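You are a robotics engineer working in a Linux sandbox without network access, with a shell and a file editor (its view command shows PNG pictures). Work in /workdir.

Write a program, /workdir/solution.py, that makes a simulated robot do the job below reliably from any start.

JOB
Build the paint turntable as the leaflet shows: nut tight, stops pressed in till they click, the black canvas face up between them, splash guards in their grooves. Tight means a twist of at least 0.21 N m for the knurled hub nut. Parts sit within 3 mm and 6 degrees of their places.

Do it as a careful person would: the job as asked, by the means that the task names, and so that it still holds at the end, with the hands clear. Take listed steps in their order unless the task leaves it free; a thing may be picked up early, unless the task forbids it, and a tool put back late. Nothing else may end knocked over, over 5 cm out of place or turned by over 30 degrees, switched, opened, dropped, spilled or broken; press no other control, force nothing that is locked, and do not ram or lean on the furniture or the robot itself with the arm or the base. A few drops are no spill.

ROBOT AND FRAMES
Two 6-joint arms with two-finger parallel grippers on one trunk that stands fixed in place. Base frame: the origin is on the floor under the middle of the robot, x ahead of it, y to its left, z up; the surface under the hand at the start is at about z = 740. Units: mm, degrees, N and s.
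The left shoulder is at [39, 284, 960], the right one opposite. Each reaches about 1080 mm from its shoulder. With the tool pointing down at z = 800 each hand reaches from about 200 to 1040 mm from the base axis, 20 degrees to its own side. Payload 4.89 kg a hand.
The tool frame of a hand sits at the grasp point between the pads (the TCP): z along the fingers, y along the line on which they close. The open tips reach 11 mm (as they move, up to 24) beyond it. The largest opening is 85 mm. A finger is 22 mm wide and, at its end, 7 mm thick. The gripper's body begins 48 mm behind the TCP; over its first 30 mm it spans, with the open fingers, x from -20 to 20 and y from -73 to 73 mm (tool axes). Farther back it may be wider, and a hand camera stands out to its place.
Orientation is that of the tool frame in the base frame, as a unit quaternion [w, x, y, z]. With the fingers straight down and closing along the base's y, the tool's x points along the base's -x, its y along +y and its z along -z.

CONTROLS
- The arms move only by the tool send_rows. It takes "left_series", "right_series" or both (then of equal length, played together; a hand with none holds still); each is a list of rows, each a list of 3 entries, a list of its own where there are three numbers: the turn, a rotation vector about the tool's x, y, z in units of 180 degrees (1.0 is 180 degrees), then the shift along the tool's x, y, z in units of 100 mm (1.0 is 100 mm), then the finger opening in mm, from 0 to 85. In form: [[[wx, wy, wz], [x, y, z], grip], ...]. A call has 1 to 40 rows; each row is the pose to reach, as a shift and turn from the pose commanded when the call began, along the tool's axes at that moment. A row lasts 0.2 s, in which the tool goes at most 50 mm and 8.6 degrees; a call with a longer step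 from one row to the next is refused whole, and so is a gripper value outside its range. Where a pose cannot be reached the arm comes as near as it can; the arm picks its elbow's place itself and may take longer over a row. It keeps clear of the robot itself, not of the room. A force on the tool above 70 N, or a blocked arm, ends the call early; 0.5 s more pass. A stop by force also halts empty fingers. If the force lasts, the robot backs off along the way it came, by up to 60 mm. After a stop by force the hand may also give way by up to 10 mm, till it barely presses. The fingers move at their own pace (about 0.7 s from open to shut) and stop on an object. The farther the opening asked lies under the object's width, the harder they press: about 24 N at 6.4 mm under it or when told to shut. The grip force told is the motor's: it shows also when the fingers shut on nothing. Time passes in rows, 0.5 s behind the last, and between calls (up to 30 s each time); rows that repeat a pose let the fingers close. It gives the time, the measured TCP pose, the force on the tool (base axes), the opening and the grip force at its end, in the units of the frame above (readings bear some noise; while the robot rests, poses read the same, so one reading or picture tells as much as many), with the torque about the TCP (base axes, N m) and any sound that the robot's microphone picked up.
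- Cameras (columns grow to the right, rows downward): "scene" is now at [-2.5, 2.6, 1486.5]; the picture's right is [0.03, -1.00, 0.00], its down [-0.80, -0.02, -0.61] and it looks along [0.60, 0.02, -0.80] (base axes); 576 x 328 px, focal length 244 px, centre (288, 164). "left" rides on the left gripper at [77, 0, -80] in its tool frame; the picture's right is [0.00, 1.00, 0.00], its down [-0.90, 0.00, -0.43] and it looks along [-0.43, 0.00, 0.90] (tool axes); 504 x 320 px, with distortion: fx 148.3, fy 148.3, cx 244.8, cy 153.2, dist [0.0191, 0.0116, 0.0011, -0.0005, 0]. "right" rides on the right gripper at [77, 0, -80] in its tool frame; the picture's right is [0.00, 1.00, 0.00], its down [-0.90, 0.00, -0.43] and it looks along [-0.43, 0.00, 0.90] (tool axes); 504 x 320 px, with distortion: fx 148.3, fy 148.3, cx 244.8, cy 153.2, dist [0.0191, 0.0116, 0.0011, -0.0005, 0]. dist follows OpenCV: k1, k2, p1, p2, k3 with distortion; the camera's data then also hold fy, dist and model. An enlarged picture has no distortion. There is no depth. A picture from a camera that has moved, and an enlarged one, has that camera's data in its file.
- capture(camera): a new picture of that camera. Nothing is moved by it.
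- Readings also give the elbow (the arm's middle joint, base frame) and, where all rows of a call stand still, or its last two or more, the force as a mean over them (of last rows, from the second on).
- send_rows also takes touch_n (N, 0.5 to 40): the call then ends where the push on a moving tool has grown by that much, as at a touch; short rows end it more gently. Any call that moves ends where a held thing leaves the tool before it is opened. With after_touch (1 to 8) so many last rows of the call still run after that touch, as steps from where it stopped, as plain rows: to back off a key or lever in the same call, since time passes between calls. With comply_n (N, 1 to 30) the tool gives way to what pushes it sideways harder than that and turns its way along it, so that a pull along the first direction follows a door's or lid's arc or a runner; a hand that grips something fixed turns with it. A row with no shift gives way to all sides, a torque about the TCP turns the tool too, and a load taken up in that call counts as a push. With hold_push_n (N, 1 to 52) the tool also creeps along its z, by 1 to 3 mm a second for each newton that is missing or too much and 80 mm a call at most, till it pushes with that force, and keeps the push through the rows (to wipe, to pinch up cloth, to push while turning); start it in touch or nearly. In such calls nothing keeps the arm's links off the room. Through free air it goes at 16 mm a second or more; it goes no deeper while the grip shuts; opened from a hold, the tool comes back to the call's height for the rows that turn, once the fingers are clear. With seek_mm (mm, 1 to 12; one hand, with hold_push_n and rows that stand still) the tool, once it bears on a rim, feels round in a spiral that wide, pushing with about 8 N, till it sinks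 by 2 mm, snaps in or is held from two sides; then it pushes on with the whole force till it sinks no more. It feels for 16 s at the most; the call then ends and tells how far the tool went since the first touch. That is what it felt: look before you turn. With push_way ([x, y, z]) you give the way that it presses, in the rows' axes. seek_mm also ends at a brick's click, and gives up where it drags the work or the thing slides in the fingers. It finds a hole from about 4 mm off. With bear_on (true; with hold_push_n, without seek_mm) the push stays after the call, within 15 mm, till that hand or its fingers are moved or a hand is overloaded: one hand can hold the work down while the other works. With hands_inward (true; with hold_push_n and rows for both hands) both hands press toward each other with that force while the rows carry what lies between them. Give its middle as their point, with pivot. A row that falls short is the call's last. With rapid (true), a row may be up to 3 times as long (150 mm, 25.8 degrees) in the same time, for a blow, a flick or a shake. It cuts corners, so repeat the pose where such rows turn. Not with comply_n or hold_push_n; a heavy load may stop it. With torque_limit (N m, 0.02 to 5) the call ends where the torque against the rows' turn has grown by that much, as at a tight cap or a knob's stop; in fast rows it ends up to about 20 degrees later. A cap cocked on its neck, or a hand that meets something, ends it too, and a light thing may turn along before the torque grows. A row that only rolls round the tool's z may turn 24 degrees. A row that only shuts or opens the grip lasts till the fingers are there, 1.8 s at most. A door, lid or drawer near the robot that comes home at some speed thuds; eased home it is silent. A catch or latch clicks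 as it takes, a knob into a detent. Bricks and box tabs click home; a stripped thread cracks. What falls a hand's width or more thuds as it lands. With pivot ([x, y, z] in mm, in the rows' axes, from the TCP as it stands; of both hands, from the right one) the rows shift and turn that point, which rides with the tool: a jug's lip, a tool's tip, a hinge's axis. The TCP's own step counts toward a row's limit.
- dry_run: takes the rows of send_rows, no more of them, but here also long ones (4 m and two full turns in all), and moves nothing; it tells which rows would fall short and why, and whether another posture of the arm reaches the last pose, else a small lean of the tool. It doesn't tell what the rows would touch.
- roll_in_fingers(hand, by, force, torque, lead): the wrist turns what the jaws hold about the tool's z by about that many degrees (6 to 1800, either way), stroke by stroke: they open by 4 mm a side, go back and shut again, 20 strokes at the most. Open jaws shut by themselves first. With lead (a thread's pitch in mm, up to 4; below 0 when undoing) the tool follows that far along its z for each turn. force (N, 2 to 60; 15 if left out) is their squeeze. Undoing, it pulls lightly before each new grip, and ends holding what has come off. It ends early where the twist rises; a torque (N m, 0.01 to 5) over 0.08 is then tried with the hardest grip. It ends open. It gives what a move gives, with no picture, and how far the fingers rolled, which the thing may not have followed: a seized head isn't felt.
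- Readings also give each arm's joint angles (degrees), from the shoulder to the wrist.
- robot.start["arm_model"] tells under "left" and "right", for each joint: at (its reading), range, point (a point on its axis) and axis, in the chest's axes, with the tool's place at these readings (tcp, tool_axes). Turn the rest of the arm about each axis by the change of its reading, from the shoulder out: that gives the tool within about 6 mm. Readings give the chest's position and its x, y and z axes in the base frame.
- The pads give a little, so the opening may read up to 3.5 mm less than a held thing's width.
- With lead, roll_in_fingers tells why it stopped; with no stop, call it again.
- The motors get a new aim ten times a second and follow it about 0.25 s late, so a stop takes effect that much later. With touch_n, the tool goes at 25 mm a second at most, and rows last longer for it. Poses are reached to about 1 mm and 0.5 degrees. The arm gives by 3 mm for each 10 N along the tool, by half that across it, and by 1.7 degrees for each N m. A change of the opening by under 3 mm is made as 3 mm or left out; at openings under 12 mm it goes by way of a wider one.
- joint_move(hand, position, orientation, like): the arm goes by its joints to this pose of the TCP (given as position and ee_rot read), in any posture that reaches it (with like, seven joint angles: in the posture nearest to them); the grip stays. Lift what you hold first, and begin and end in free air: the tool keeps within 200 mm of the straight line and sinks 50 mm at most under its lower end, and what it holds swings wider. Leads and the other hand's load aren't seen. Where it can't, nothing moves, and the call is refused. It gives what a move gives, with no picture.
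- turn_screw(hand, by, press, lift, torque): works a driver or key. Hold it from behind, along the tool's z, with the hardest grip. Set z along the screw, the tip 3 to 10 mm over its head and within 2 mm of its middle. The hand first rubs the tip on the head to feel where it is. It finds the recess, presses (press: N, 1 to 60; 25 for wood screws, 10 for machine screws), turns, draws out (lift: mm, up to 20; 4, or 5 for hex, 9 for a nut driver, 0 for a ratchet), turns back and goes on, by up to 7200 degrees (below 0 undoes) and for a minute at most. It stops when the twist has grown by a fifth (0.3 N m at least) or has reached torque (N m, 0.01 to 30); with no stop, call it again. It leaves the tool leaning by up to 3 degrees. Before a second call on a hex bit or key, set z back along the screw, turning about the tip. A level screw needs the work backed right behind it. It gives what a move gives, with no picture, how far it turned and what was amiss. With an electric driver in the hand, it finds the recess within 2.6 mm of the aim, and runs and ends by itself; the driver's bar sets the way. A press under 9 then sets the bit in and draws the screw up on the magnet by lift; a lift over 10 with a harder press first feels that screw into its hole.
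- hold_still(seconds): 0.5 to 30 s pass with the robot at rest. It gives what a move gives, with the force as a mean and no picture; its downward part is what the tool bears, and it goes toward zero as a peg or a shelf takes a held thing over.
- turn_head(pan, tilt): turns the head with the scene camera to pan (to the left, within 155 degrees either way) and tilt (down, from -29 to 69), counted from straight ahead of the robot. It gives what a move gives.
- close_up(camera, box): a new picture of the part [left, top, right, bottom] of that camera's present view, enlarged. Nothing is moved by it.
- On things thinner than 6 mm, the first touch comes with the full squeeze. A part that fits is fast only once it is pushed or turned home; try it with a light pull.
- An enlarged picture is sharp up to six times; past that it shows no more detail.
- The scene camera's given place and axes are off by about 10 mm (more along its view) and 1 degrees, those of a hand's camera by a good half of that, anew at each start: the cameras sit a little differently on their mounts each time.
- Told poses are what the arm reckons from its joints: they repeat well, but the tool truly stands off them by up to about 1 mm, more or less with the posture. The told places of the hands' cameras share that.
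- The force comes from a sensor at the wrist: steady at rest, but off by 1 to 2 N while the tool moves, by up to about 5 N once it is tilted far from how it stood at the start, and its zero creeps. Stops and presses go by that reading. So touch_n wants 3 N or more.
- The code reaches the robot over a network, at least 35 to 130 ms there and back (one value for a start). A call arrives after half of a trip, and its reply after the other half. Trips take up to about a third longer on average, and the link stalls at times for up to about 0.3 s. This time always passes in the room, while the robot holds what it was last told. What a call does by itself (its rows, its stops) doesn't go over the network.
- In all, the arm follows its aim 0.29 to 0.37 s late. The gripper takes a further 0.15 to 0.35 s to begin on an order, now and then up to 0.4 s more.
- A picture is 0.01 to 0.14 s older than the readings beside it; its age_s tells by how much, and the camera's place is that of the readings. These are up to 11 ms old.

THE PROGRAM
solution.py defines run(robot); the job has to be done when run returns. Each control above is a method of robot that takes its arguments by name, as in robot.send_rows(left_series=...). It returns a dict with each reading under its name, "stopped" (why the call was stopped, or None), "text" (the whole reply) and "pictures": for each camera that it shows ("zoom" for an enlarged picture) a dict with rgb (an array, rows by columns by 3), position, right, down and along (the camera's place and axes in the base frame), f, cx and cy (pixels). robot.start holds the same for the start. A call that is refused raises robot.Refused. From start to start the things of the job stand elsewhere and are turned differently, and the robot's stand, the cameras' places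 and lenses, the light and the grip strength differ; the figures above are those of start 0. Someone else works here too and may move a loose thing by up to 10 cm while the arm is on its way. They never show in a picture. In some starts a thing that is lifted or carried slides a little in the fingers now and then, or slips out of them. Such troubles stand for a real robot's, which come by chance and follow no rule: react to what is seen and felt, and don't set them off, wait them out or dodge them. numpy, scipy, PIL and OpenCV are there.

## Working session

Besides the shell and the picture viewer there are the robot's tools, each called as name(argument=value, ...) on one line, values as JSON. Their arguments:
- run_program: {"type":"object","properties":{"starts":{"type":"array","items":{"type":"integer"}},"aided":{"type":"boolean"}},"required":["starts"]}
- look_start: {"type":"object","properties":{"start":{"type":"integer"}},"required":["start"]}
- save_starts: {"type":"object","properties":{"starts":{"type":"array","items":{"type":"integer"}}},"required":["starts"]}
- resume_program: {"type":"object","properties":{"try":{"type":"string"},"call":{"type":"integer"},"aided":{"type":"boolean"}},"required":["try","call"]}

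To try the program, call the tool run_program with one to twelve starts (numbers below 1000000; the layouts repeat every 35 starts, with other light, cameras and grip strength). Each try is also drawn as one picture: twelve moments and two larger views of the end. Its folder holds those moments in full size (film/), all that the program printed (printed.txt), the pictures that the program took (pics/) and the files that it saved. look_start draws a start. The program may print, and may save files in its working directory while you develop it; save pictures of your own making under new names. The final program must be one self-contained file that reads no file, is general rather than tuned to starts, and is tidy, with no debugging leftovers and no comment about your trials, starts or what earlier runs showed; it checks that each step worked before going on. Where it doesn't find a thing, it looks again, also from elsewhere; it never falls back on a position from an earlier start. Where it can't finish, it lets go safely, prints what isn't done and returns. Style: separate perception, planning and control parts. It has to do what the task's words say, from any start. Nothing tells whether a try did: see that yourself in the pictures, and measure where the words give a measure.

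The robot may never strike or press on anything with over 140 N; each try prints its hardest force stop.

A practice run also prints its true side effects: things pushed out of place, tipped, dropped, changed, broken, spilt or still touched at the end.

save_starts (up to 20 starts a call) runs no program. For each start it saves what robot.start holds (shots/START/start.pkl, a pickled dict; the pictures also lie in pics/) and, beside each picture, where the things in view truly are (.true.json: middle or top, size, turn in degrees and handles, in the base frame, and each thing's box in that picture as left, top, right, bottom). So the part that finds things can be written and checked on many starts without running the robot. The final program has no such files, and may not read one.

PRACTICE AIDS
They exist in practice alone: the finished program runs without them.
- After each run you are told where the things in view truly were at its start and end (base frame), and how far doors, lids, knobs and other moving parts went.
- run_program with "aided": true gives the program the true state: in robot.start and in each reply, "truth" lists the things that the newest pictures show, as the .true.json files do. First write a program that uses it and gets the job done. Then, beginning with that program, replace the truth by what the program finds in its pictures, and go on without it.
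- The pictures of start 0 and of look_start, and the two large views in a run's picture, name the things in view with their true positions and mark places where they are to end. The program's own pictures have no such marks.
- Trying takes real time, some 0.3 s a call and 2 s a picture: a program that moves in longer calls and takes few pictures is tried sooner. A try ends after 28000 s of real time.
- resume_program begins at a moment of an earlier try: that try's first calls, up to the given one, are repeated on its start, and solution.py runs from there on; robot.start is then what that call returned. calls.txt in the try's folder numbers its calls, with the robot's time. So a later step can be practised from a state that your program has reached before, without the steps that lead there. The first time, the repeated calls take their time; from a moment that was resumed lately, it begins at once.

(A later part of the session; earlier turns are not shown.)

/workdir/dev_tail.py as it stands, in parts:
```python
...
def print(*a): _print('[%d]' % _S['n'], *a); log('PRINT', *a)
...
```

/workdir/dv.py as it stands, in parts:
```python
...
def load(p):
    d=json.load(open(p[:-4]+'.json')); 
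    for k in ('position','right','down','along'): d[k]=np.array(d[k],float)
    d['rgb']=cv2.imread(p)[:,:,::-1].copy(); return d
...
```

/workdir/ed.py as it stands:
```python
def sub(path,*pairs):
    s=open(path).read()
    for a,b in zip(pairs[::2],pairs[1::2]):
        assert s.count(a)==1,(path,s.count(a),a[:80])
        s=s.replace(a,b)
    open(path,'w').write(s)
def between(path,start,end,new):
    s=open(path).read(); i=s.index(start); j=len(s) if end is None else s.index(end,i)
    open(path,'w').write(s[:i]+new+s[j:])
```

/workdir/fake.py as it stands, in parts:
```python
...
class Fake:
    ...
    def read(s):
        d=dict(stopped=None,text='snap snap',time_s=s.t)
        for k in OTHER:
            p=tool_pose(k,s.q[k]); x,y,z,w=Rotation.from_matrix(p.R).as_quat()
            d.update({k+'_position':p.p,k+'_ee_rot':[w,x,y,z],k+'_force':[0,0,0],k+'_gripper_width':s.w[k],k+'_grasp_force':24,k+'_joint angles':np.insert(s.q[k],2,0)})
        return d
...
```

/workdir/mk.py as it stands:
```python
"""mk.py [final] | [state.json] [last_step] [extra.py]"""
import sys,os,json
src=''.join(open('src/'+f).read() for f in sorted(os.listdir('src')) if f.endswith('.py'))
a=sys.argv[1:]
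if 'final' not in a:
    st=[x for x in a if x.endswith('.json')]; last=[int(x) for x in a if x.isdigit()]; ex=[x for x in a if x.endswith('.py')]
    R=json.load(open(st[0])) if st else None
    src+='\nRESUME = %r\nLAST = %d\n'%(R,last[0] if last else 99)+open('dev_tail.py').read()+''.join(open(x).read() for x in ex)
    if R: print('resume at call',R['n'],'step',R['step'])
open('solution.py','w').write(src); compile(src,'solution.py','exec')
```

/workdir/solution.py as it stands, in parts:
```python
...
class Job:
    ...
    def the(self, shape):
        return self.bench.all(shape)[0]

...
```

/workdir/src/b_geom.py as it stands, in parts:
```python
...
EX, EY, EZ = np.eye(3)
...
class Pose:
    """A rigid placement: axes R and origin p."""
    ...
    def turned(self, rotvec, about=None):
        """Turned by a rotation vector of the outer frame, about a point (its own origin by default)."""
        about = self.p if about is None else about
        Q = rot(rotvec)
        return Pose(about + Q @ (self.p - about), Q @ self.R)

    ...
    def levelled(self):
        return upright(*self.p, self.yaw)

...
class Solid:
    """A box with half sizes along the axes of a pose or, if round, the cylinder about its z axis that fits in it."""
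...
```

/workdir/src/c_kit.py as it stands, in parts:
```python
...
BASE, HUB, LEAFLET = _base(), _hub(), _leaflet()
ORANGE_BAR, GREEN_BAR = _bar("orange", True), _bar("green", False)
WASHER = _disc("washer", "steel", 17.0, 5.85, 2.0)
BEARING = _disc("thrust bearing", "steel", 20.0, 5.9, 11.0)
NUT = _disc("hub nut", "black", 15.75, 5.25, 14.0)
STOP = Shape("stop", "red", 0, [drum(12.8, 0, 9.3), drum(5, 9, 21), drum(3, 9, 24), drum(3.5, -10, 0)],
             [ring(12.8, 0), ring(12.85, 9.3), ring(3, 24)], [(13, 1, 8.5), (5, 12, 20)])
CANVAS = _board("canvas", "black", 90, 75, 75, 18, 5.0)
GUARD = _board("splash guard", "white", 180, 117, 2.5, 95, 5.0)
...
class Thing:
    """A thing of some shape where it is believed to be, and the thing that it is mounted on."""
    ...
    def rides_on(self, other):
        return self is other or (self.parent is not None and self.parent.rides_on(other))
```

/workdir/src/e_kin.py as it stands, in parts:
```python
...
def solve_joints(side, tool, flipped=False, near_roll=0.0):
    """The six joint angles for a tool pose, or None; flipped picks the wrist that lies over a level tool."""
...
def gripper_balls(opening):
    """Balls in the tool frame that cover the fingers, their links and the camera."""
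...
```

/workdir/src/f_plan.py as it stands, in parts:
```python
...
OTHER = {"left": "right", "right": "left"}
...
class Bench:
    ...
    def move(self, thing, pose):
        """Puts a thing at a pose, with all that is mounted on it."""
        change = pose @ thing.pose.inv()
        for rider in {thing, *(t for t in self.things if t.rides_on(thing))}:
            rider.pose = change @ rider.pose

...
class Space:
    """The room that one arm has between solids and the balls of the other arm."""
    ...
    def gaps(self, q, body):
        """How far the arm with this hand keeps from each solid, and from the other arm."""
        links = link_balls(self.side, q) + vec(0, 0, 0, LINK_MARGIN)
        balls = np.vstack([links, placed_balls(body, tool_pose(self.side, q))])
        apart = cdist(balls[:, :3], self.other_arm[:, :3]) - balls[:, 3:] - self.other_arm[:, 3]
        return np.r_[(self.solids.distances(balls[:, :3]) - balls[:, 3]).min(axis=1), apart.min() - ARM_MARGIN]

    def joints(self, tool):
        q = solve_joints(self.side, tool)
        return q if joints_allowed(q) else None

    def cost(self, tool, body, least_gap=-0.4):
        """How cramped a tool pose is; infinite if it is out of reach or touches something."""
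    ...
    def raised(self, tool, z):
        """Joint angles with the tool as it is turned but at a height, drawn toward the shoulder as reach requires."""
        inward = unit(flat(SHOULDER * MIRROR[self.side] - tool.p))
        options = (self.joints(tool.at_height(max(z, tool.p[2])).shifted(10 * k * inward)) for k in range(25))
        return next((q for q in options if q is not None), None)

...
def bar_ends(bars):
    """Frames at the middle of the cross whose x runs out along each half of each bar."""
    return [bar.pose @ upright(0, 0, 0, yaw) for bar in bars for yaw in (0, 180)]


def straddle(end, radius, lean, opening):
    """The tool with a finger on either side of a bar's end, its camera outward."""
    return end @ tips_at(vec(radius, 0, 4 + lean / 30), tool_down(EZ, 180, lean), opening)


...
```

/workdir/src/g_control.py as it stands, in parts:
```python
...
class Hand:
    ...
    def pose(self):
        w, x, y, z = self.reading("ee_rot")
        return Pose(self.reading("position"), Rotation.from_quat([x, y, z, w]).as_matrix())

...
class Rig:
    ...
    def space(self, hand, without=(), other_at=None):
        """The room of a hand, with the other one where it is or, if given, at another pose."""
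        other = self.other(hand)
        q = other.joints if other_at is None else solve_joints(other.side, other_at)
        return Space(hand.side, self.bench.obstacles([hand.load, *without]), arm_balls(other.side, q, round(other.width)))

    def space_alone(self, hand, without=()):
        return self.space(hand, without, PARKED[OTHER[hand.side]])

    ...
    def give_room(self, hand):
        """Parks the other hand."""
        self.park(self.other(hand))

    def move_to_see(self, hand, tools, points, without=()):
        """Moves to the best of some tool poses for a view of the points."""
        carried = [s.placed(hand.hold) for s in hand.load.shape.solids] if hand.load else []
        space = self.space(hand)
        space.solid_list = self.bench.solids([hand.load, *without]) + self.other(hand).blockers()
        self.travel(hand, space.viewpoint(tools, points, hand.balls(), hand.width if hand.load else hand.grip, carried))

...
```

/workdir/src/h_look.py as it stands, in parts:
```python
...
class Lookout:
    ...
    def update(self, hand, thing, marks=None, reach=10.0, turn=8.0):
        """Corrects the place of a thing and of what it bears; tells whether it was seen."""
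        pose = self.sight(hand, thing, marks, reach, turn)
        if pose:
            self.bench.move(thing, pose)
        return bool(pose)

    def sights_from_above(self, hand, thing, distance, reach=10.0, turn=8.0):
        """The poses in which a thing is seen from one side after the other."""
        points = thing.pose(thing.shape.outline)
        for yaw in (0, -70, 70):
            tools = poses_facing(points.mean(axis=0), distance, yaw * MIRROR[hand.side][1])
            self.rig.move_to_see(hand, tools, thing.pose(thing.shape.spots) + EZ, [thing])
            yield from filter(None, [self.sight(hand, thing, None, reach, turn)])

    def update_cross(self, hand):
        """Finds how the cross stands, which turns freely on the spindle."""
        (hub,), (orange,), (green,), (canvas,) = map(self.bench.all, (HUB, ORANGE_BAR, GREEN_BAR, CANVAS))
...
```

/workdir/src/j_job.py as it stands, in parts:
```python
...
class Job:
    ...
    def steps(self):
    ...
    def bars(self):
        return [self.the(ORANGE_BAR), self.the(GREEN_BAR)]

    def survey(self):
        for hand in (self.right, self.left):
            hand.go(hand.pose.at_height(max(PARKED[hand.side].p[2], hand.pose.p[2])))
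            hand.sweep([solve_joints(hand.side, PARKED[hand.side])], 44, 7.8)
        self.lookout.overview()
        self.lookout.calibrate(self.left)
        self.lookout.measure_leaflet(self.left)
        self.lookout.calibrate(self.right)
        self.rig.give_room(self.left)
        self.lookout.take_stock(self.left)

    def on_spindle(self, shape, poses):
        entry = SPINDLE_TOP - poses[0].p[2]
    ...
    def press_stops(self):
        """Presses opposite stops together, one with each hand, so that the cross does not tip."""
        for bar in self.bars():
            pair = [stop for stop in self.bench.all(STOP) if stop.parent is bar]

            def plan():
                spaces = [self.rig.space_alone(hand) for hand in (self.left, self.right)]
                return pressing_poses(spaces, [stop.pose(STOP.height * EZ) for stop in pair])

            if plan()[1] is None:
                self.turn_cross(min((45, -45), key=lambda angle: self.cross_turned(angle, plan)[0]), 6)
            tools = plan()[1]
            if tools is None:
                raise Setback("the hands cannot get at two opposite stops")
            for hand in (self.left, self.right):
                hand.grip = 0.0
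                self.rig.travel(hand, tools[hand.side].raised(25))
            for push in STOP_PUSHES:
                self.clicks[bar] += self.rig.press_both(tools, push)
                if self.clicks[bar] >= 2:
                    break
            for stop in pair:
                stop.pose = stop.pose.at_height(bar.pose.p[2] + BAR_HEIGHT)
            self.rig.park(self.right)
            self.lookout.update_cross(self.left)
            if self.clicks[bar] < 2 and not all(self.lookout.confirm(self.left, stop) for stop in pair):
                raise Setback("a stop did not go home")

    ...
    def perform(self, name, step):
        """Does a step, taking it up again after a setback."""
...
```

```bash
cd /workdir && grep -v send_rows runs/023_start8/log.txt | tail -30 | cut -c1-220; ls runs/023_start8; ls runs
```

```text
[532 1020s] sight l green cross arm merit 0.46 sup 0.95 col 0.18 shown 0.14 n 36 (1 fits) NONE | err [ 0.2 -0.7 -0. ] yaw 0.1 truetilt 0
[532 1020s] lower False off [ 0.21 -0.64  0.34]
[535 1022s] sight l green cross arm merit 0.80 sup 0.80 col 1.00 shown 0.35 n 90 (1 fits) moved [0.09 0.13] 0.2 | err [ 0.3 -0.6 -0. ] yaw 0.3 truetilt 0
[537 1024s] load l stop merit 0.77 sup 0.77 col 0.74 shown 0.86 n 90 (1 fits) hold change [-0.1   0.23 -0.15] [-0.04  0.07  0.  ]  | err [82.3 80.4 21.7] yaw 0.0 truetilt 0
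[540 1027s] sight l green cross arm merit 0.44 sup 0.83 col 0.23 shown 0.14 n 36 (2 fits) NONE | err [ 0.3 -0.6 -0. ] yaw -0.7 truetilt 1
[540 1027s] lower False off [ 0.11 -0.04 -0.1 ]
[543 1030s] sight l green cross arm merit 0.79 sup 0.79 col 1.00 shown 0.35 n 90 (1 fits) moved [0.05 0.14] 0.2 | err [ 0.4 -0.5 -0. ] yaw -0.5 truetilt 0
[545 1031s] load l stop merit 0.78 sup 0.78 col 0.81 shown 0.90 n 94 (1 fits) hold change [-0.12  0.1   0.79] [ 0.01  0.04 -0.  ]  | err [80.2 81.6 20.6] yaw 0.0 truetilt 0
[551 1037s] sight l green cross arm merit 0.52 sup 0.73 col 0.42 shown 0.14 n 37 (4 fits) moved [ 0.7 -1. ] 1.6 | err [ 1.1 -2.5 -1. ] yaw 1.1 truetilt 3
[551 1037s] lower False off [-0.51 -0.02  0.01]
[554 1040s] sight l green cross arm merit 0.78 sup 0.78 col 1.00 shown 0.35 n 91 (1 fits) moved [ 0.13 -0.3 ] -0.4 | err [ 0.5 -0.8 -0. ] yaw 0.2 truetilt 0
[556 1041s] load l stop merit 0.77 sup 0.77 col 0.70 shown 0.84 n 88 (1 fits) hold change [ 0.12 -0.15 -0.75] [ 0.01 -0.18 -0.  ]  | err [80.9 79.9 21.2] yaw 0.0 truetilt 0
[562 1046s] sight l green cross arm merit 0.48 sup 0.93 col 0.21 shown 0.14 n 37 (1 fits) NONE | err [ 0.5 -0.8 -0. ] yaw -0.8 truetilt 0
[562 1046s] lower False off [ 0.15  0.09 -0.05]
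[565 1049s] sight l green cross arm merit 0.79 sup 0.79 col 1.00 shown 0.35 n 90 (1 fits) moved [-0.17 -0.09] 0.4 | err [ 0.3 -0.9 -0. ] yaw -0.4 truetilt 0
[567 1050s] load l stop merit 0.78 sup 0.78 col 0.73 shown 0.86 n 90 (1 fits) hold change [ 0.    0.05 -0.1 ] [-0.02  0.2   0.  ]  | err [80.6 80.6 21.1] yaw 0.0 truetilt 0
[573 1056s] sight l green cross arm merit 0.90 sup 0.96 col 0.63 shown 0.14 n 36 (1 fits) moved [-0.2   0.05] -0.5 | err [ 0.1 -0.8 -0. ] yaw 0.1 truetilt 0
[573 1056s] lower True off [ 0.23 -0.19  0.66]
[576 1059s] sight l stop merit 0.65 sup 0.65 col 1.00 shown 1.00 n 112 (2 fits) moved [-0.92 -0.36] -0.0 | err [79.6 79.8  2. ] yaw 0.0 truetilt 0
[576 1059s] === STEP 10 press the stops home cpu 123 pics 145
[590 1087s] pressed 4.685138317999304
[593 1097s] sight l green cross arm merit 0.94 sup 0.94 col 0.95 shown 0.53 n 132 (1 fits) moved [-0.62 -0.27] -1.2 | err [-0.3 -1.1 -0. ] yaw -0.6 truetilt 0
[594 1097s] sight l orange cross arm merit 0.97 sup 0.97 col 1.00 shown 0.40 n 83 (1 fits) moved [-0.05  0.13] 0.2 | err [-0.4 -0.5 -0. ] yaw -0.5 truetilt 0
[608 1129s] pressed 4.739332512937892
[613 1145s] sight l green cross arm merit 0.71 sup 0.71 col 1.00 shown 0.54 n 137 (1 fits) moved [0.33 0.56] -0.3 | err [ 0.  -0.6 -0. ] yaw 0.2 truetilt 0
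[614 1145s] sight l orange cross arm merit 0.95 sup 0.95 col 1.00 shown 0.51 n 137 (1 fits) moved [ 0.06 -0.04] 0.0 | err [-0. -1. -0.] yaw 0.3 truetilt 0
[614 1145s] === STEP 11 lay in the canvas cpu 133 pics 149
[616 1148s] sight l canvas merit 0.84 sup 0.84 col 1.00 shown 1.00 n 158 (1 fits) moved [1.36 1.76] -0.1 | err [ 0.3 -0.9  0. ] yaw -0.0 truetilt 0
[616 1148s] PRINT Stopped: there is no way to the cross arm. Not done: lay in the canvas; square the cross to the base; put in the splash guards.
[617 1162s] END cpu 140 pics 150
calls.txt
film
film.png
log.txt
pics
printed.txt
solution.py
state_01.json
state_02.json
state_03.json
state_04.json
state_05.json
state_06.json
state_07.json
state_08.json
state_09.json
state_10.json
state_11.json
002_start1
003_start0
004_start0
005_start2
006_start2
007_start0
008_start2
009_start0
010_start2
011_start2
012_start18
013_start18
014_start18
015_start18
016_start18
017_start18
018_start18
019_start18
020_start18
021_start0
021_start1
021_start12
021_start15
021_start17
021_start42
021_start45
021_start5
021_start8
021_start9
022_start0
022_start12
022_start3
022_start9
023_start0
023_start1
023_start10
023_start8
024_start0
025_start1
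```

```bash
cd /workdir && cat > t20.py <<'EOF'
import sys
src=open('fake.py').read().split("if __name__")[0]; exec(src)
SHAPES = {s.name: s for s in (BASE, HUB, LEAFLET, ORANGE_BAR, GREEN_BAR, WASHER, BEARING, NUT, STOP, CANVAS, GUARD)}
def from_state(path):
    S=json.load(open(path)); R=Fake(); 
    for k in OTHER: R.q[k]=np.delete(S['readings'][k+'_joint angles'],2); R.w[k]=S['readings'][k+'_gripper_width']
    R.start.update(R.read()); j=Job(R); R.job=j; b=j.bench
    things=[Thing(SHAPES[n],Pose(*p)) for n,p,_ in S['things']]
    for t,(_,_,k) in zip(things,S['things']): t.parent=None if k is None else things[k]
    b.base,b.leaflet,b.things=things[0],things[1],things[2:]
    b.holders=[Solid(Pose(*p),h,r) for p,h,r in S['holders']]
    for k in OTHER: j.rig.hands[k].grip=S['hands'][k]['grip']
    return R,j
if __name__=='__main__':
    R,j=from_state('runs/023_start8/state_11.json')
    for t in j.bench.things: print(t.shape.name,t.pose.p,round(t.pose.yaw,1),t.parent and t.parent.shape.name)
    print(j.bench.base.pose.p,j.bench.base.pose.yaw,j.bench.leaflet.pose.p)
    hub=j.the(HUB); rotor=[t for t in j.bench.things if t.rides_on(hub)]
    sp=j.rig.space_alone(j.left,rotor); sp2=j.rig.space(j.left)
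    for end in bar_ends(j.bars()):
        tool=straddle(end,94,0,36)
        print(round(end.yaw),[round(sp.cost(tool.turned(a*EZ,hub.pose.p),gripper_balls(36)),1) for a in range(-45,46,15)], sp.joints(tool), sp2.gaps(solve_joints('left',tool.raised(40)),gripper_balls(36)).min())
    for name,f in j.steps()[11:]:
        try: j.perform(name,f); print(name,'ok')
        except Exception as e: print(traceback.format_exc()[-800:]); break
EOF
python3 t20.py
```

```text
Traceback (most recent call last):
  File "/workdir/t20.py", line 2, in <module>
    src=open('fake.py').read().split("if __name__")[0]; exec(src)
                                                        ~~~~^^^^^
  File "<string>", line 2
    exec(open('t7.py').read().split("\n
                                    ^
SyntaxError: unterminated string literal (detected at line 2)
```

```bash
cd /workdir && sed -i "s/src=open('fake.py').read().split(\"if __name__\")\[0\]/src=open('fake.py').read().rsplit('\\\\nif __name__',1)[0]/" t20.py && head -3 t20.py && python3 t20.py
```

```text
import sys
src=open('fake.py').read().rsplit('\nif __name__',1)[0]; exec(src)
SHAPES = {s.name: s for s in (BASE, HUB, LEAFLET, ORANGE_BAR, GREEN_BAR, WASHER, BEARING, NUT, STOP, CANVAS, GUARD)}
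splash guard [ 359.97 -158.51  746.  ] -0.0 None
stop [735.02 -12.58 808.  ] -1.7 orange cross arm
green cross arm [655.04  -9.56 794.  ] -90.8 orange cross arm
hub [655.02  -8.75 770.  ] 89.3 base
splash guard [362.8  -53.47 746.  ] -0.0 None
stop [572.04  -6.87 808.  ] -1.7 orange cross arm
thrust bearing [654.85 -10.96 759.  ] 15.0 base
splash guard [359.98 -88.18 746.  ] 0.0 None
stop [655.29  72.02 808.  ] -30.8 green cross arm
hub nut [654.43  -9.31 810.  ] 44.3 hub
stop [653.4  -89.32 808.  ] -90.8 green cross arm
washer [654.63 -10.84 757.  ] -15.0 base
orange cross arm [654.95  -9.96 794.  ] -1.7 hub
washer [655.62  -9.59 808.  ] 14.3 hub
canvas [973.91  67.39 780.  ] 0.0 None
splash guard [ 359.21 -122.74  746.  ] -0.1 None
[654.83 -10.6  740.  ] -0.037332102108024574 [ 706.85 -189.91  740.  ]
-2 [np.float64(0.6), inf, inf, np.float64(0.5), np.float64(0.3), np.float64(0.2), np.float64(0.2)] [  22.66   53.25   59.35  112.6    90.   -159.06] 17.7606882618308
178 [np.float64(0.0), np.float64(0.0), np.float64(0.0), np.float64(0.0), np.float64(0.0), np.float64(0.0), np.float64(0.1)] [ 28.71  34.42  94.64 129.06  90.    26.99] 16.9505406575748
-91 [np.float64(0.1), np.float64(0.1), np.float64(0.1), np.float64(0.2), np.float64(0.2), np.float64(0.3), np.float64(0.6)] [ 31.66  50.14  65.35 115.5   90.   120.83] 17.61049235609118
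89 [np.float64(0.2), np.float64(0.1), np.float64(0.1), np.float64(0.1), np.float64(0.0), np.float64(0.0), np.float64(0.0)] [ 18.08  37.24  89.55 126.79  90.   -72.75] 16.89534666182468
Again: lay in the canvas, as there is no way to the cross arm.
Again: lay in the canvas, as no free viewpoint for the left hand.
Again: lay in the canvas, as no free viewpoint for the left hand.
Traceback (most recent call last):
  File "/workdir/t20.py", line 24, in <module>
    try: j.perform(name,f); print(name,'ok')
         ~~~~~~~~~^^^^^^^^
  File "<string>", line 924, in perform
  File "<string>", line 896, in canvas
  File "<string>", line 444, in sights_from_above
  File "<string>", line 227, in move_to_see
  File "<string>", line 896, in viewpoint
NoWay: no free viewpoint for the left hand
```

```bash
cd /workdir && cat > t21.py <<'EOF'
exec(open('t20.py').read().rsplit('\nif __name__',1)[0])
R,j=from_state('runs/023_start8/state_11.json')
_route=Space.route
def route(s,start,goal,body,upside=None):
    try: return _route(s,start,goal,body,upside)
    except NoWay as e:
        print('route fail',e,start,s.joints(goal),s.gaps(start,body).min(),s.gaps(start,body).argmin(),len(s.solid_list)); raise
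Space.route=route
_vp=Space.viewpoint
def vp(s,tools,points,body,opening,carried=()):
    print('vp',s.side,sum(s.cost(t,body,8.)<math.inf for t in tools),len(tools),'reach',sum(s.joints(t) is not None for t in tools),opening)
    r=_vp(s,tools,points,body,opening,carried); print('  ->',r.p,r.R[:,2],s.joints(r)); return r
Space.viewpoint=vp
for name,f in j.steps()[11:]:
    try: j.perform(name,f); print(name,'ok')
    except Exception as e: print(repr(e)); break
EOF
python3 t21.py
```

```text
vp left 21 144 reach 21 0.0
  -> [952.37  67.39 955.59] [ 0.41  0.   -0.91] [ 15.07  61.96  31.35 116.57  96.07  13.82]
Again: lay in the canvas, as there is no way to the cross arm.
vp left 0 144 reach 21 36
Again: lay in the canvas, as no free viewpoint for the left hand.
vp left 0 144 reach 21 36
Again: lay in the canvas, as no free viewpoint for the left hand.
vp left 0 144 reach 21 36
NoWay('no free viewpoint for the left hand')
```

```bash
cd /workdir && python3 - <<'EOF'
from ed import *
sub('src/f_plan.py','''        """Puts a thing at a pose, with all that is mounted on it."""''','''        """Puts a level thing at a pose, with all that is mounted on it."""''','rider.pose = change @ rider.pose','rider.pose = (change @ rider.pose).levelled()')
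EOF
python3 t21.py | grep -v "^vp\|^  ->"; (timeout 570 python3 fake.py 0 1 2 3 5 6 7 > f1.txt 2>&1 &) ; timeout 500 python3 fake.py 9 10 11 12 13 14 > f2.txt 2>&1; cat f1.txt f2.txt
```

```text
lay in the canvas ok
square the cross to the base ok
put in the splash guards ok
0 23+2 22+2 21+2 33+2 25+1 28+2 20+2 27+1 84+8 41+9 69+9 25+1 107+4 | total 531+45
1 24+2 29+2 24+2 34+2 23+1 29+3 21+2 25+1 112+10 37+5 69+8 25+1 127+7 | total 586+46
2 23+2 22+3 21+2 32+2 22+1 29+2 22+2 26+1 86+8 35+8 66+10 24+1 106+5 | total 521+48
3 23+2 20+3 21+2 32+3 41+6 29+3 22+2 27+1 87+10 41+8 65+10 24+1 106+6 | total 545+58
5 23+3 30+3 21+3 22+2 34+2 28+3 22+3 26+1 87+10 42+8 69+9 25+1 127+8 | total 562+56
6 22+3 27+3 26+3 20+3 23+2 21+2 20+3 29+2 95+10 38+9 68+11 25+1 106+7 | total 525+58
7 23+3 22+3 21+3 32+3 41+6 28+3 21+2 26+1 87+9 35+9 66+10 24+1 106+6 | total 539+59
9 23+2 35+20 22+2 20+2 35+3 30+3 21+3 26+1 87+9 42+5 69+7 25+1 127+6 | total 567+64
10 23+2 30+3 23+2 21+1 35+2 28+3 22+3 26+1 86+10 42+7 69+8 25+1 127+7 | total 562+50
11 23+2 23+3 22+2 21+2 54+7 29+3 20+3 27+1 87+10 37+9 67+11 24+1 106+6 | total 545+61
Again: press the stops home, as no free path for the left arm to [566.  90. 882.].
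Again: press the stops home, as no free path for the left arm to [566.  90. 882.].
Again: press the stops home, as no free path for the left arm to [566.  90. 882.].
12 press the stops home NoWay('no free path for the left arm to [566.  90. 882.]') Traceback (most recent call last):
  File "/workdir/fake.py", line 47, in <module>
    try: j.perform(name,f)
         ~~~~~~~~~^^^^^^^^
  File "<string>", line 924, in perform
  File "<string>", line 880, in press_stops
  File "<string>", line 211, in travel
  File "<string>", line 876, in route
NoWay: no free path for the left arm to [566.  90. 882.]

12 22+2 22+3 25+3 21+2 22+2 21+2 22+3 29+2 96+11 | total 286+115
13 23+3 20+3 21+3 32+3 23+2 28+4 22+3 25+1 87+10 41+8 65+10 24+1 106+5 | total 526+55
14 22+3 24+6 24+2 21+2 24+2 21+2 23+3 29+2 95+9 38+8 68+10 25+1 106+7 | total 525+57
```

```bash
cd /workdir && python3 - <<'EOF'
from ed import *
sub('src/h_look.py','''            self.rig.move_to_see(hand, tools, thing.pose(thing.shape.spots) + EZ, [thing])
''','''            try:
                self.rig.move_to_see(hand, tools, thing.pose(thing.shape.spots) + EZ, [thing])
            except NoWay:
                continue
''')
sub('src/j_job.py','''            for hand in (self.left, self.right):
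                hand.grip = 0.0
''','''            self.rig.give_room(self.left)
            for hand in (self.left, self.right):
                hand.grip = 0.0
''')
EOF
(timeout 570 python3 fake.py 12 15 16 > f1.txt 2>&1 &) ; timeout 500 python3 fake.py 17 18 19 > f2.txt 2>&1; sleep 5; cat f1.txt f2.txt; python3 mk.py
```

```text
12 22+3 22+3 25+2 21+2 22+2 21+2 22+3 29+2 96+8 50+8 68+7 25+1 106+5 | total 535+46
15 21+2 25+2 22+2 22+2 23+1 20+1 30+3 39+2 94+8 51+6 69+7 25+1 107+4 | total 554+40
16 22+2 22+2 21+2 22+1 24+5 21+1 21+2 27+1 87+6 39+6 67+7 25+1 106+4 | total 509+39
17 23+2 21+2 26+2 23+11 63+7 21+2 21+2 27+1 86+6 37+6 67+8 24+1 106+4 | total 551+57
18 23+2 22+3 20+2 32+2 34+2 21+2 22+2 27+1 86+6 37+6 67+7 24+1 106+4 | total 526+40
19 23+2 22+2 21+2 22+2 63+6 21+1 20+2 27+1 87+6 40+5 68+5 25+1 106+4 | total 550+39
```

run_program(starts=[0,1,10,12], aided=true)

```text
start 0: the program ran to its end; ended at 500 s after 279 calls; force stops 0; side effects: none; picture: runs/026_start0/film.png
truly, at the start (base frame, mm): turntable base middle [713.0, 12.0, 783.0], turned -93.0 degrees; wide washer middle [891.0, 71.0, 759.0], turned 180.0 degrees; wide washer middle [891.0, -1.0, 759.0], turned 180.0 degrees; thrust bearing middle [408.0, -18.0, 745.0], turned -27.0 degrees; turntable hub middle [505.0, -17.0, 768.0], turned -53.0 degrees; orange cross arm middle [1055.0, -126.0, 747.0], turned 167.0 degrees; green cross arm middle [961.0, -212.0, 747.0], turned -174.0 degrees; black primed canvas middle [1025.0, 20.0, 789.0], turned 180.0 degrees; splash guard middle [410.0, -103.0, 793.0], turned 180.0 degrees; splash guard middle [410.0, -138.0, 793.0], turned 180.0 degrees; splash guard middle [410.0, -173.0, 793.0], turned 180.0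 degrees; splash guard middle [410.0, -208.0, 793.0], turned 180.0 degrees; knurled hub nut middle [324.0, -12.0, 747.0], turned -167.0 degrees; canvas stop middle [496.0, 85.0, 761.0], turned 180.0 degrees; canvas stop middle [442.0, 85.0, 761.0], turned 180.0 degrees; canvas stop middle [388.0, 85.0, 761.0], turned 180.0 degrees
truly, at the end (base frame, mm): turntable base middle [713.0, 12.0, 783.0], turned -93.0 degrees; wide washer middle [891.0, 71.0, 759.0], turned 180.0 degrees; wide washer middle [713.0, 12.0, 758.0], turned 177.0 degrees; thrust bearing middle [713.0, 12.0, 764.0], turned -17.0 degrees; turntable hub middle [713.0, 12.0, 798.0], turned -5.0 degrees; orange cross arm middle [713.0, 12.0, 801.0], turned 176.0 degrees; green cross arm middle [713.0, 12.0, 805.0], turned -93.0 degrees; black primed canvas middle [1025.0, 20.0, 789.0], turned 180.0 degrees; splash guard middle [410.0, -103.0, 793.0], turned 180.0 degrees; splash guard middle [410.0, -138.0, 793.0], turned 180.0 degrees; splash guard middle [410.0, -173.0, 793.0], turned 180.0 degrees; splash guard middle [410.0, -208.0, 793.0], turned 180.0 degrees; knurled hub nut middle [324.0, -12.0, 747.0], turned -167.0 degrees; canvas stop middle [496.0, 85.0, 761.0], turned 180.0 degrees; canvas stop middle [442.0, 85.0, 761.0], turned 180.0 degrees; canvas stop middle [388.0, 85.0, 761.0], turned 180.0 degrees
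[155] Again: lay on the second washer, as the hub is not to be seen.
[197] Again: lay on the second washer, as the hub is not to be seen.
[242] Again: lay on the second washer, as the hub is not to be seen.
[278] Stopped, as the hub is not to be seen. Not done: lay on the second washer; put on the nut; tighten the nut; put in the stops; press the stops home; lay in the canvas; square the cross to the base; put in the splash guards.

start 1: the program ran to its end; ended at 910 s after 331 calls; force stops 0; side effects: none; picture: runs/026_start1/film.png
truly, at the start (base frame, mm): turntable base middle [701.0, -146.0, 783.0], turned -92.0 degrees; wide washer middle [891.0, 21.0, 759.0], turned 180.0 degrees; thrust bearing middle [760.0, 56.0, 745.0], turned -37.0 degrees; turntable hub middle [501.0, -90.0, 768.0], turned -158.0 degrees; orange cross arm middle [1023.0, -172.0, 747.0], turned -145.0 degrees; green cross arm middle [1001.0, -271.0, 747.0], turned -1.0 degrees; black primed canvas middle [1025.0, -30.0, 789.0], turned -180.0 degrees; splash guard middle [410.0, -153.0, 793.0], turned -180.0 degrees; splash guard middle [410.0, -187.0, 793.0], turned -180.0 degrees; splash guard middle [410.0, -223.0, 793.0], turned -180.0 degrees; splash guard middle [410.0, -257.0, 793.0], turned -180.0 degrees; knurled hub nut middle [366.0, -88.0, 747.0], turned 147.0 degrees; canvas stop middle [496.0, 35.0, 761.0], turned -180.0 degrees; canvas stop middle [442.0, 35.0, 761.0], turned -180.0 degrees; canvas stop middle [388.0, 35.0, 761.0], turned -180.0 degrees; canvas stop middle [334.0, 35.0, 761.0], turned -180.0 degrees
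truly, at the end (base frame, mm): turntable base middle [701.0, -146.0, 783.0], turned -92.0 degrees; wide washer middle [701.0, -146.0, 809.0], turned -93.0 degrees; thrust bearing middle [701.0, -146.0, 764.0], turned -48.0 degrees; turntable hub middle [701.0, -146.0, 798.0], turned -139.0 degrees; orange cross arm middle [701.0, -146.0, 801.0], turned 132.0 degrees; green cross arm middle [701.0, -146.0, 801.0], turned 43.0 degrees; black primed canvas middle [1025.0, -30.0, 789.0], turned -180.0 degrees; splash guard middle [410.0, -153.0, 793.0], turned -180.0 degrees; splash guard middle [410.0, -187.0, 793.0], turned -180.0 degrees; splash guard middle [410.0, -223.0, 793.0], turned -180.0 degrees; splash guard middle [410.0, -257.0, 793.0], turned -180.0 degrees; knurled hub nut middle [701.0, -146.0, 817.0], turned 145.0 degrees; canvas stop middle [755.0, -207.0, 815.0], turned 132.0 degrees; canvas stop middle [647.0, -86.0, 815.0], turned 132.0 degrees; canvas stop middle [761.0, -90.0, 815.0], turned 43.0 degrees; canvas stop middle [642.0, -201.0, 815.0], turned -137.0 degrees
[330] Stopped, as no hand can get at the canvas. Not done: lay in the canvas; square the cross to the base; put in the splash guards.

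start 10: the program ran to its end; ended at 218 s after 79 calls; force stops 0; side effects: none; picture: runs/026_start10/film.png
truly, at the start (base frame, mm): turntable base middle [705.0, -110.0, 783.0], turned 180.0 degrees; wide washer middle [891.0, 21.0, 759.0], turned 180.0 degrees; wide washer middle [891.0, -51.0, 759.0], turned 180.0 degrees; thrust bearing middle [616.0, 69.0, 745.0], turned -73.0 degrees; turntable hub middle [449.0, -77.0, 768.0], turned -177.0 degrees; orange cross arm middle [979.0, -179.0, 747.0], turned -27.0 degrees; green cross arm middle [994.0, -264.0, 747.0], turned 0.0 degrees; black primed canvas middle [1025.0, -30.0, 789.0], turned 180.0 degrees; splash guard middle [410.0, -153.0, 793.0], turned 180.0 degrees; splash guard middle [410.0, -188.0, 793.0], turned 180.0 degrees; splash guard middle [410.0, -223.0, 793.0], turned 180.0 degrees; splash guard middle [410.0, -258.0, 793.0], turned 180.0 degrees; knurled hub nut middle [335.0, -66.0, 747.0], turned -142.0 degrees; canvas stop middle [496.0, 35.0, 761.0], turned 180.0 degrees; canvas stop middle [442.0, 35.0, 761.0], turned 180.0 degrees; canvas stop middle [388.0, 35.0, 761.0], turned 180.0 degrees
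truly, at the end (base frame, mm): turntable base middle [705.0, -110.0, 783.0], turned 180.0 degrees; wide washer middle [891.0, 21.0, 759.0], turned 180.0 degrees; wide washer middle [891.0, -51.0, 759.0], turned 180.0 degrees; thrust bearing middle [616.0, 69.0, 745.0], turned -73.0 degrees; turntable hub middle [449.0, -77.0, 768.0], turned -177.0 degrees; orange cross arm middle [979.0, -179.0, 747.0], turned -27.0 degrees; green cross arm middle [994.0, -264.0, 747.0], turned 0.0 degrees; black primed canvas middle [1025.0, -30.0, 789.0], turned 180.0 degrees; splash guard middle [410.0, -153.0, 793.0], turned 180.0 degrees; splash guard middle [410.0, -188.0, 793.0], turned 180.0 degrees; splash guard middle [410.0, -223.0, 793.0], turned 180.0 degrees; splash guard middle [410.0, -258.0, 793.0], turned 180.0 degrees; knurled hub nut middle [335.0, -66.0, 747.0], turned -142.0 degrees; canvas stop middle [496.0, 35.0, 761.0], turned 180.0 degrees; canvas stop middle [442.0, 35.0, 761.0], turned 180.0 degrees; canvas stop middle [388.0, 35.0, 761.0], turned 180.0 degrees
[78] Stopped, as not found: splash guard. Not done: find the kit; lay the first washer on the base; put on the thrust bearing; put on the hub; lay in the orange arm; lay the green arm across it; lay on the second washer; put on the nut; tighten the nut; put in the stops; press the stops home; lay in the canvas; square the cross to the base; put in the splash guards.

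start 12: the program ran to its end; ended at 858 s after 439 calls; force stops 0; side effects: none; picture: runs/026_start12/film.png
truly, at the start (base frame, mm): turntable base middle [655.0, 90.0, 783.0], turned -180.0 degrees; wide washer middle [841.0, 221.0, 759.0], turned 180.0 degrees; wide washer middle [841.0, 149.0, 759.0], turned 180.0 degrees; thrust bearing middle [326.0, 138.0, 745.0], turned -166.0 degrees; turntable hub middle [525.0, 271.0, 768.0], turned 179.0 degrees; orange cross arm middle [979.0, 56.0, 747.0], turned 9.0 degrees; green cross arm middle [956.0, -100.0, 747.0], turned -58.0 degrees; black primed canvas middle [975.0, 170.0, 789.0], turned -180.0 degrees; splash guard middle [360.0, 47.0, 793.0], turned -180.0 degrees; splash guard middle [360.0, 13.0, 793.0], turned -180.0 degrees; splash guard middle [360.0, -23.0, 793.0], turned -180.0 degrees; splash guard middle [360.0, -57.0, 793.0], turned -180.0 degrees; knurled hub nut middle [244.0, 125.0, 747.0], turned -119.0 degrees; canvas stop middle [446.0, 235.0, 761.0], turned -180.0 degrees; canvas stop middle [392.0, 235.0, 761.0], turned -180.0 degrees; canvas stop middle [338.0, 235.0, 761.0], turned -180.0 degrees
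truly, at the end (base frame, mm): turntable base middle [676.0, 89.0, 783.0], turned 174.0 degrees; wide washer middle [675.0, 89.0, 809.0], turned -167.0 degrees; wide washer middle [675.0, 89.0, 758.0], turned 174.0 degrees; turntable hub middle [675.0, 89.0, 798.0], turned 85.0 degrees; orange cross arm middle [675.0, 89.0, 801.0], turned -4.0 degrees; green cross arm middle [676.0, 89.0, 801.0], turned -93.0 degrees; black primed canvas middle [975.0, 170.0, 789.0], turned -180.0 degrees; splash guard middle [360.0, 47.0, 793.0], turned -180.0 degrees; splash guard middle [360.0, 13.0, 793.0], turned -180.0 degrees; splash guard middle [360.0, -23.0, 793.0], turned -180.0 degrees; splash guard middle [360.0, -57.0, 793.0], turned -180.0 degrees; knurled hub nut middle [675.0, 89.0, 817.0], turned -92.0 degrees; canvas stop middle [756.0, 83.0, 816.0], turned 178.0 degrees; canvas stop middle [594.0, 93.0, 816.0], turned 176.0 degrees; canvas stop middle [671.0, 9.0, 816.0], turned 87.0 degrees; canvas stop middle [680.0, 170.0, 816.0], turned -93.0 degrees
[113] green cross arm: what the left hand held slipped out
[434] Stopped, as no free path for the right arm to [284. 235. 804.]. Not done: put in the stops; press the stops home; lay in the canvas; square the cross to the base; put in the splash guards.
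```

```bash
cd /workdir; grep -v send_rows runs/026_start0/log.txt | cut -c1-200 | sed -n 1,75p
```

```text
[0 0s] === STEP 0 find the kit cpu 1 pics 0
[17 36s] cal left [ 3.85 -3.92  4.07] [-0.61 -0.42  0.28]  | err [ 0.3 -1.5  0.5] yaw 0.3 truetilt 0
[32 74s] cal right [-1.59 -4.71 -2.95] [0.51 0.51 0.31]  | err [0.7 0.  0.5] yaw 0.3 truetilt 0
[40 111s] stock [ 704.48 -256.92  740.  ] 0.09739425466130198 [('stop', 497.0, 84.0), ('washe', 891.0, -3.0), ('splas', 411.0, -209.0), ('splas', 410.0, -104.0), ('hub n', 324.0, -13.0), ('green', 962
[40 111s] === STEP 1 lay the first washer on the base cpu 32 pics 16
[41 124s] plan washer left cost 2.0 wide 47 drop 7.5
[42 124s] sight l washer merit 0.90 sup 0.90 col 0.99 shown 1.00 n 123 (1 fits) moved [0.3  0.48] -0.0 | err [ 0.4 -1.7  0. ] yaw 0.0 truetilt 0
[44 129s] seize l washer True width 32.9 force 22.9 tool [888.7  -1.9 776.7] [ 0.14 -0.04 -0.99]
[47 134s] sight l base merit 1.00 sup 1.00 col 1.00 shown 0.08 n 33 (1 fits) moved [-0.3  -1.57] 0.0 | err [ 0.4 -1.5  0.5] yaw 0.3 truetilt 0
[49 135s] load l washer merit 0.93 sup 0.95 col 0.68 shown 0.87 n 106 (1 fits) hold change [-0.28 -0.56  0.01] [ 0.16  0.46 -0.  ]  | err [ 0.9 -1.2  0.5] yaw 0.0 truetilt 1
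[51 139s] lower True off [ 0.17 -0.14  7.36]
[54 142s] sight l washer merit 0.98 sup 0.98 col 0.96 shown 0.87 n 108 (1 fits) moved [ 0.4  -0.35] -0.0 | err [ 0.8 -1.9  0. ] yaw 0.0 truetilt 0
[54 142s] === STEP 2 put on the thrust bearing cpu 34 pics 20
[55 148s] plan thrust bearing left cost 1.4 wide 53 drop 0.0
[56 148s] sight l thrust bearing merit 0.83 sup 0.83 col 1.00 shown 1.00 n 141 (1 fits) moved [ 0.66 -0.22] 0.0 | err [ 0.7 -1.7  0.5] yaw 0.0 truetilt 0
[58 153s] seize l thrust bearing True width 38.5 force 23.9 tool [408.5 -19.6 765.2] [ 0. -0. -1.]
[61 159s] sight l base merit 1.00 sup 1.00 col 1.00 shown 0.08 n 33 (1 fits) moved [-0.04 -0.12] 0.0 | err [ 0.4 -1.7  0.5] yaw 0.3 truetilt 0
[63 160s] load l thrust bearing merit 0.78 sup 0.99 col 0.49 shown 0.82 n 116 (1 fits) hold change [ 0.28 -0.44 -0.  ] [ 0.01  1.19 -0.  ]  | err [ 1.  -1.3  0.1] yaw 0.0 truetilt 0
[67 167s] lower True off [ 0.46 -0.26 -0.29]
[70 170s] sight l thrust bearing merit 0.89 sup 0.89 col 0.99 shown 0.94 n 132 (1 fits) moved [ 0.75 -0.32] 0.0 | err [ 1.1 -2.   0.5] yaw 0.0 truetilt 0
[70 170s] === STEP 3 put on the hub cpu 37 pics 24
[71 175s] plan hub left cost 0.5 wide 69 drop 0.0
[72 175s] sight l hub merit 0.84 sup 0.84 col 1.00 shown 1.00 n 318 (1 fits) moved [ 0.37 -0.24] 0.1 | err [ 0.5 -0.8  0.5] yaw 0.3 truetilt 0
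[74 181s] seize l hub True width 56.0 force 24.0 tool [505.2 -17.9 766. ] [-0.01  0.   -1.  ]
[77 187s] sight l base merit 0.90 sup 1.00 col 0.60 shown 0.08 n 33 (1 fits) moved [-0.24 -0.05] 0.0 | err [ 0.1 -1.7  0.5] yaw 0.3 truetilt 0
[79 188s] load l hub merit 0.77 sup 0.77 col 0.79 shown 0.83 n 256 (1 fits) hold change [-0.38 -0.61 -0.03] [-0.2  -1.08 -0.23]  | err [ 0.4 -1.7 -0.3] yaw 0.5 truetilt 1
[83 194s] lower True off [ 0.32 -0.38  0.13]
[86 198s] sight l hub merit 0.87 sup 0.87 col 1.00 shown 1.00 n 317 (1 fits) moved [ 0.39 -0.21] -0.3 | err [ 0.5 -0.9  0.5] yaw -0.0 truetilt 0
[86 198s] === STEP 4 lay in the orange arm cpu 39 pics 28
[88 215s] plan orange cross arm right cost 3.7 wide 38 drop 0.0
[89 215s] sight r orange cross arm merit 0.74 sup 0.74 col 0.98 shown 1.00 n 207 (1 fits) moved [-0.66  2.24] -0.1 | err [0.3 0.9 0. ] yaw 0.1 truetilt 0
[92 221s] seize r orange cross arm True width 24.1 force 23.2 tool [ 998.2 -112.   769.4] [ 0.33 -0.08 -0.94]
[95 227s] sight r hub merit 0.88 sup 0.88 col 0.98 shown 0.93 n 284 (1 fits) moved [0.11 1.61] -0.1 | err [0.6 0.7 0.5] yaw -0.1 truetilt 0
[97 229s] load r orange cross arm merit 0.80 sup 0.80 col 1.00 shown 0.90 n 173 (1 fits) hold change [ 0.24 -0.05  0.04] [ 0.06  0.31 -0.  ]  | err [-0.4  0.5  0.3] yaw -0.1 truetilt 0
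[101 236s] lower True off [ 0.3   0.35 -0.1 ]
[104 239s] sight r orange cross arm merit 0.85 sup 0.85 col 0.94 shown 0.92 n 190 (1 fits) moved [1.45 0.36] 0.1 | err [1.1 0.  0. ] yaw -0.0 truetilt 0
[104 239s] === STEP 5 lay the green arm across it cpu 41 pics 32
[106 245s] plan green cross arm right cost 3.5 wide 38 drop 0.0
[107 245s] sight r green cross arm merit 0.68 sup 0.68 col 0.99 shown 1.00 n 258 (5 fits) moved [0.7  3.18] -0.2 | err [1.6 1.3 0. ] yaw 0.2 truetilt 0
[110 252s] seize r green cross arm True width 24.8 force 23.7 tool [ 897.8 -213.1  769.8] [ 0.02 -0.21 -0.98]
[113 259s] sight r orange cross arm merit 0.93 sup 0.93 col 1.00 shown 0.46 n 128 (1 fits) moved [-0.33  0.19] 0.0 | err [0.8 0.2 0. ] yaw -0.0 truetilt 0
[115 261s] load r green cross arm merit 0.63 sup 0.63 col 1.00 shown 0.71 n 143 (46 fits) hold change [ 1.18 -1.57  0.4 ] [-0.19  0.36  0.07]  | err [ 1.5  0.4 -0.8] yaw 0.2 truetilt 12
[120 271s] lower True off [-0.2   0.43  2.99]
[123 274s] sight r green cross arm merit 0.61 sup 0.61 col 1.00 shown 0.86 n 183 (5 fits) moved [-0.04  2.71] 0.1 | err [ 1.7  3.  -4. ] yaw 0.0 truetilt 9
[123 274s] === STEP 6 lay on the second washer cpu 44 pics 36
[125 290s] plan washer left cost 3.4 wide 47 drop 6.0
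[126 290s] sight l washer merit 0.97 sup 0.97 col 1.00 shown 1.00 n 124 (1 fits) moved [0.61 0.05] -0.0 | err [ 0.4 -1.8  0. ] yaw 0.0 truetilt 0
[128 295s] seize l washer True width 32.9 force 22.9 tool [891.5  69.6 776.8] [-0.   -0.01 -1.  ]
[131 300s] sight l hub merit 0.23 sup 0.75 col 0.00 shown 0.45 n 142 (1 fits) moved [ 0.08 -0.88] -0.1 | err [ 0.7 -1.2  0.5] yaw 0.8 truetilt 0
[133 301s] load l washer merit 0.91 sup 0.91 col 0.92 shown 0.88 n 107 (1 fits) hold change [ 0.   -0.48  0.  ] [ 0.15 -0.42  0.  ]  | err [ 0.1 -0.8 -0.4] yaw 0.0 truetilt 1
[136 306s] lower False off [-0.31  0.07 10.2 ]
[139 308s] sight l hub merit 0.22 sup 0.72 col 0.00 shown 0.48 n 153 (1 fits) NONE | err [ 0.7 -1.2  0.5] yaw 0.8 truetilt 0
[141 311s] found base [712.97  10.6  740.  ]  | err [-0.  -1.4  0.5] yaw 0.3 truetilt 0
[143 314s] sight l hub merit 0.22 sup 0.72 col 0.00 shown 0.49 n 156 (1 fits) NONE | err [ 0.5 -0.9  0.5] yaw 0.8 truetilt 0
[145 316s] found base [713.37  10.54 740.  ]  | err [ 0.4 -1.5  0.5] yaw 0.4 truetilt 0
[147 318s] sight l hub merit 0.22 sup 0.73 col 0.00 shown 0.49 n 156 (1 fits) NONE | err [ 0.9 -0.9  0.5] yaw 0.8 truetilt 0
[149 320s] found base [713.14  10.87 740.  ]  | err [ 0.1 -1.1  0.5] yaw 0.3 truetilt 0
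[151 324s] load l washer merit 0.92 sup 0.97 col 0.65 shown 0.85 n 104 (1 fits) hold change [-0.31  0.21  0.  ] [0.16 1.06 0.  ]  | err [ 0.6 -1.1  0.6] yaw 0.0 truetilt 1
[153 326s] lower True off [-0.22 -0.27  5.3 ]
[155 329s] PRINT Again: lay on the second washer, as the hub is not to be seen.
[155 329s] === STEP 6 lay on the second washer cpu 51 pics 46
[156 333s] plan washer left cost 3.4 wide 47 drop 6.0
[157 333s] sight l washer merit 0.95 sup 0.95 col 0.99 shown 1.00 n 124 (1 fits) moved [ 0.51 -0.54] 0.0 | err [ 0.3 -1.4  0. ] yaw 0.0 truetilt 0
[159 338s] seize l washer True width 32.9 force 23.3 tool [891.1  69.1 777.1] [ 0.  0. -1.]
[162 343s] sight l hub merit 0.23 sup 0.77 col 0.00 shown 0.43 n 136 (1 fits) moved [-0.13 -0.79] -0.1 | err [ 0.6 -1.4  0.5] yaw 0.7 truetilt 0
[164 344s] load l washer merit 0.91 sup 0.91 col 0.97 shown 0.87 n 106 (1 fits) hold change [ 0.31 -0.52  0.01] [ 0.16 -0.28  0.  ]  | err [ 0.2 -1.7  0.5] yaw 0.0 truetilt 1
[169 351s] lower False off [0.35 0.83 9.99]
[172 353s] sight l hub merit 0.64 sup 0.71 col 0.60 shown 0.50 n 159 (1 fits) moved [ 0.34 -0.02] 0.2 | err [ 0.9 -1.4  0.5] yaw 0.9 truetilt 0
[174 354s] load l washer merit 0.92 sup 0.92 col 0.97 shown 0.85 n 104 (1 fits) hold change [0.09 0.25 0.01] [0.19 0.07 0.  ]  | err [ 0.7 -0.6  0.3] yaw 0.0 truetilt 1
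[177 359s] lower False off [-0.03 -0.24  9.89]
[180 362s] sight l hub merit 0.22 sup 0.73 col 0.00 shown 0.49 n 156 (1 fits) NONE | err [ 0.9 -1.4  0.5] yaw 0.9 truetilt 0
[182 364s] found base [713.08  10.67 740.  ]  | err [ 0.1 -1.3  0.5] yaw 0.3 truetilt 0
[184 367s] sight l hub merit 0.22 sup 0.73 col 0.00 shown 0.46 n 148 (1 fits) NONE | err [ 0.9 -1.6  0.5] yaw 0.9 truetilt 0
[186 369s] found base [713.19  10.75 740.  ]  | err [ 0.2 -1.3  0.5] yaw 0.3 truetilt 0
[188 372s] sight l hub merit 0.22 sup 0.73 col 0.00 shown 0.47 n 151 (1 fits) NONE | err [ 1.  -1.5  0.5] yaw 1.0 truetilt 0
```

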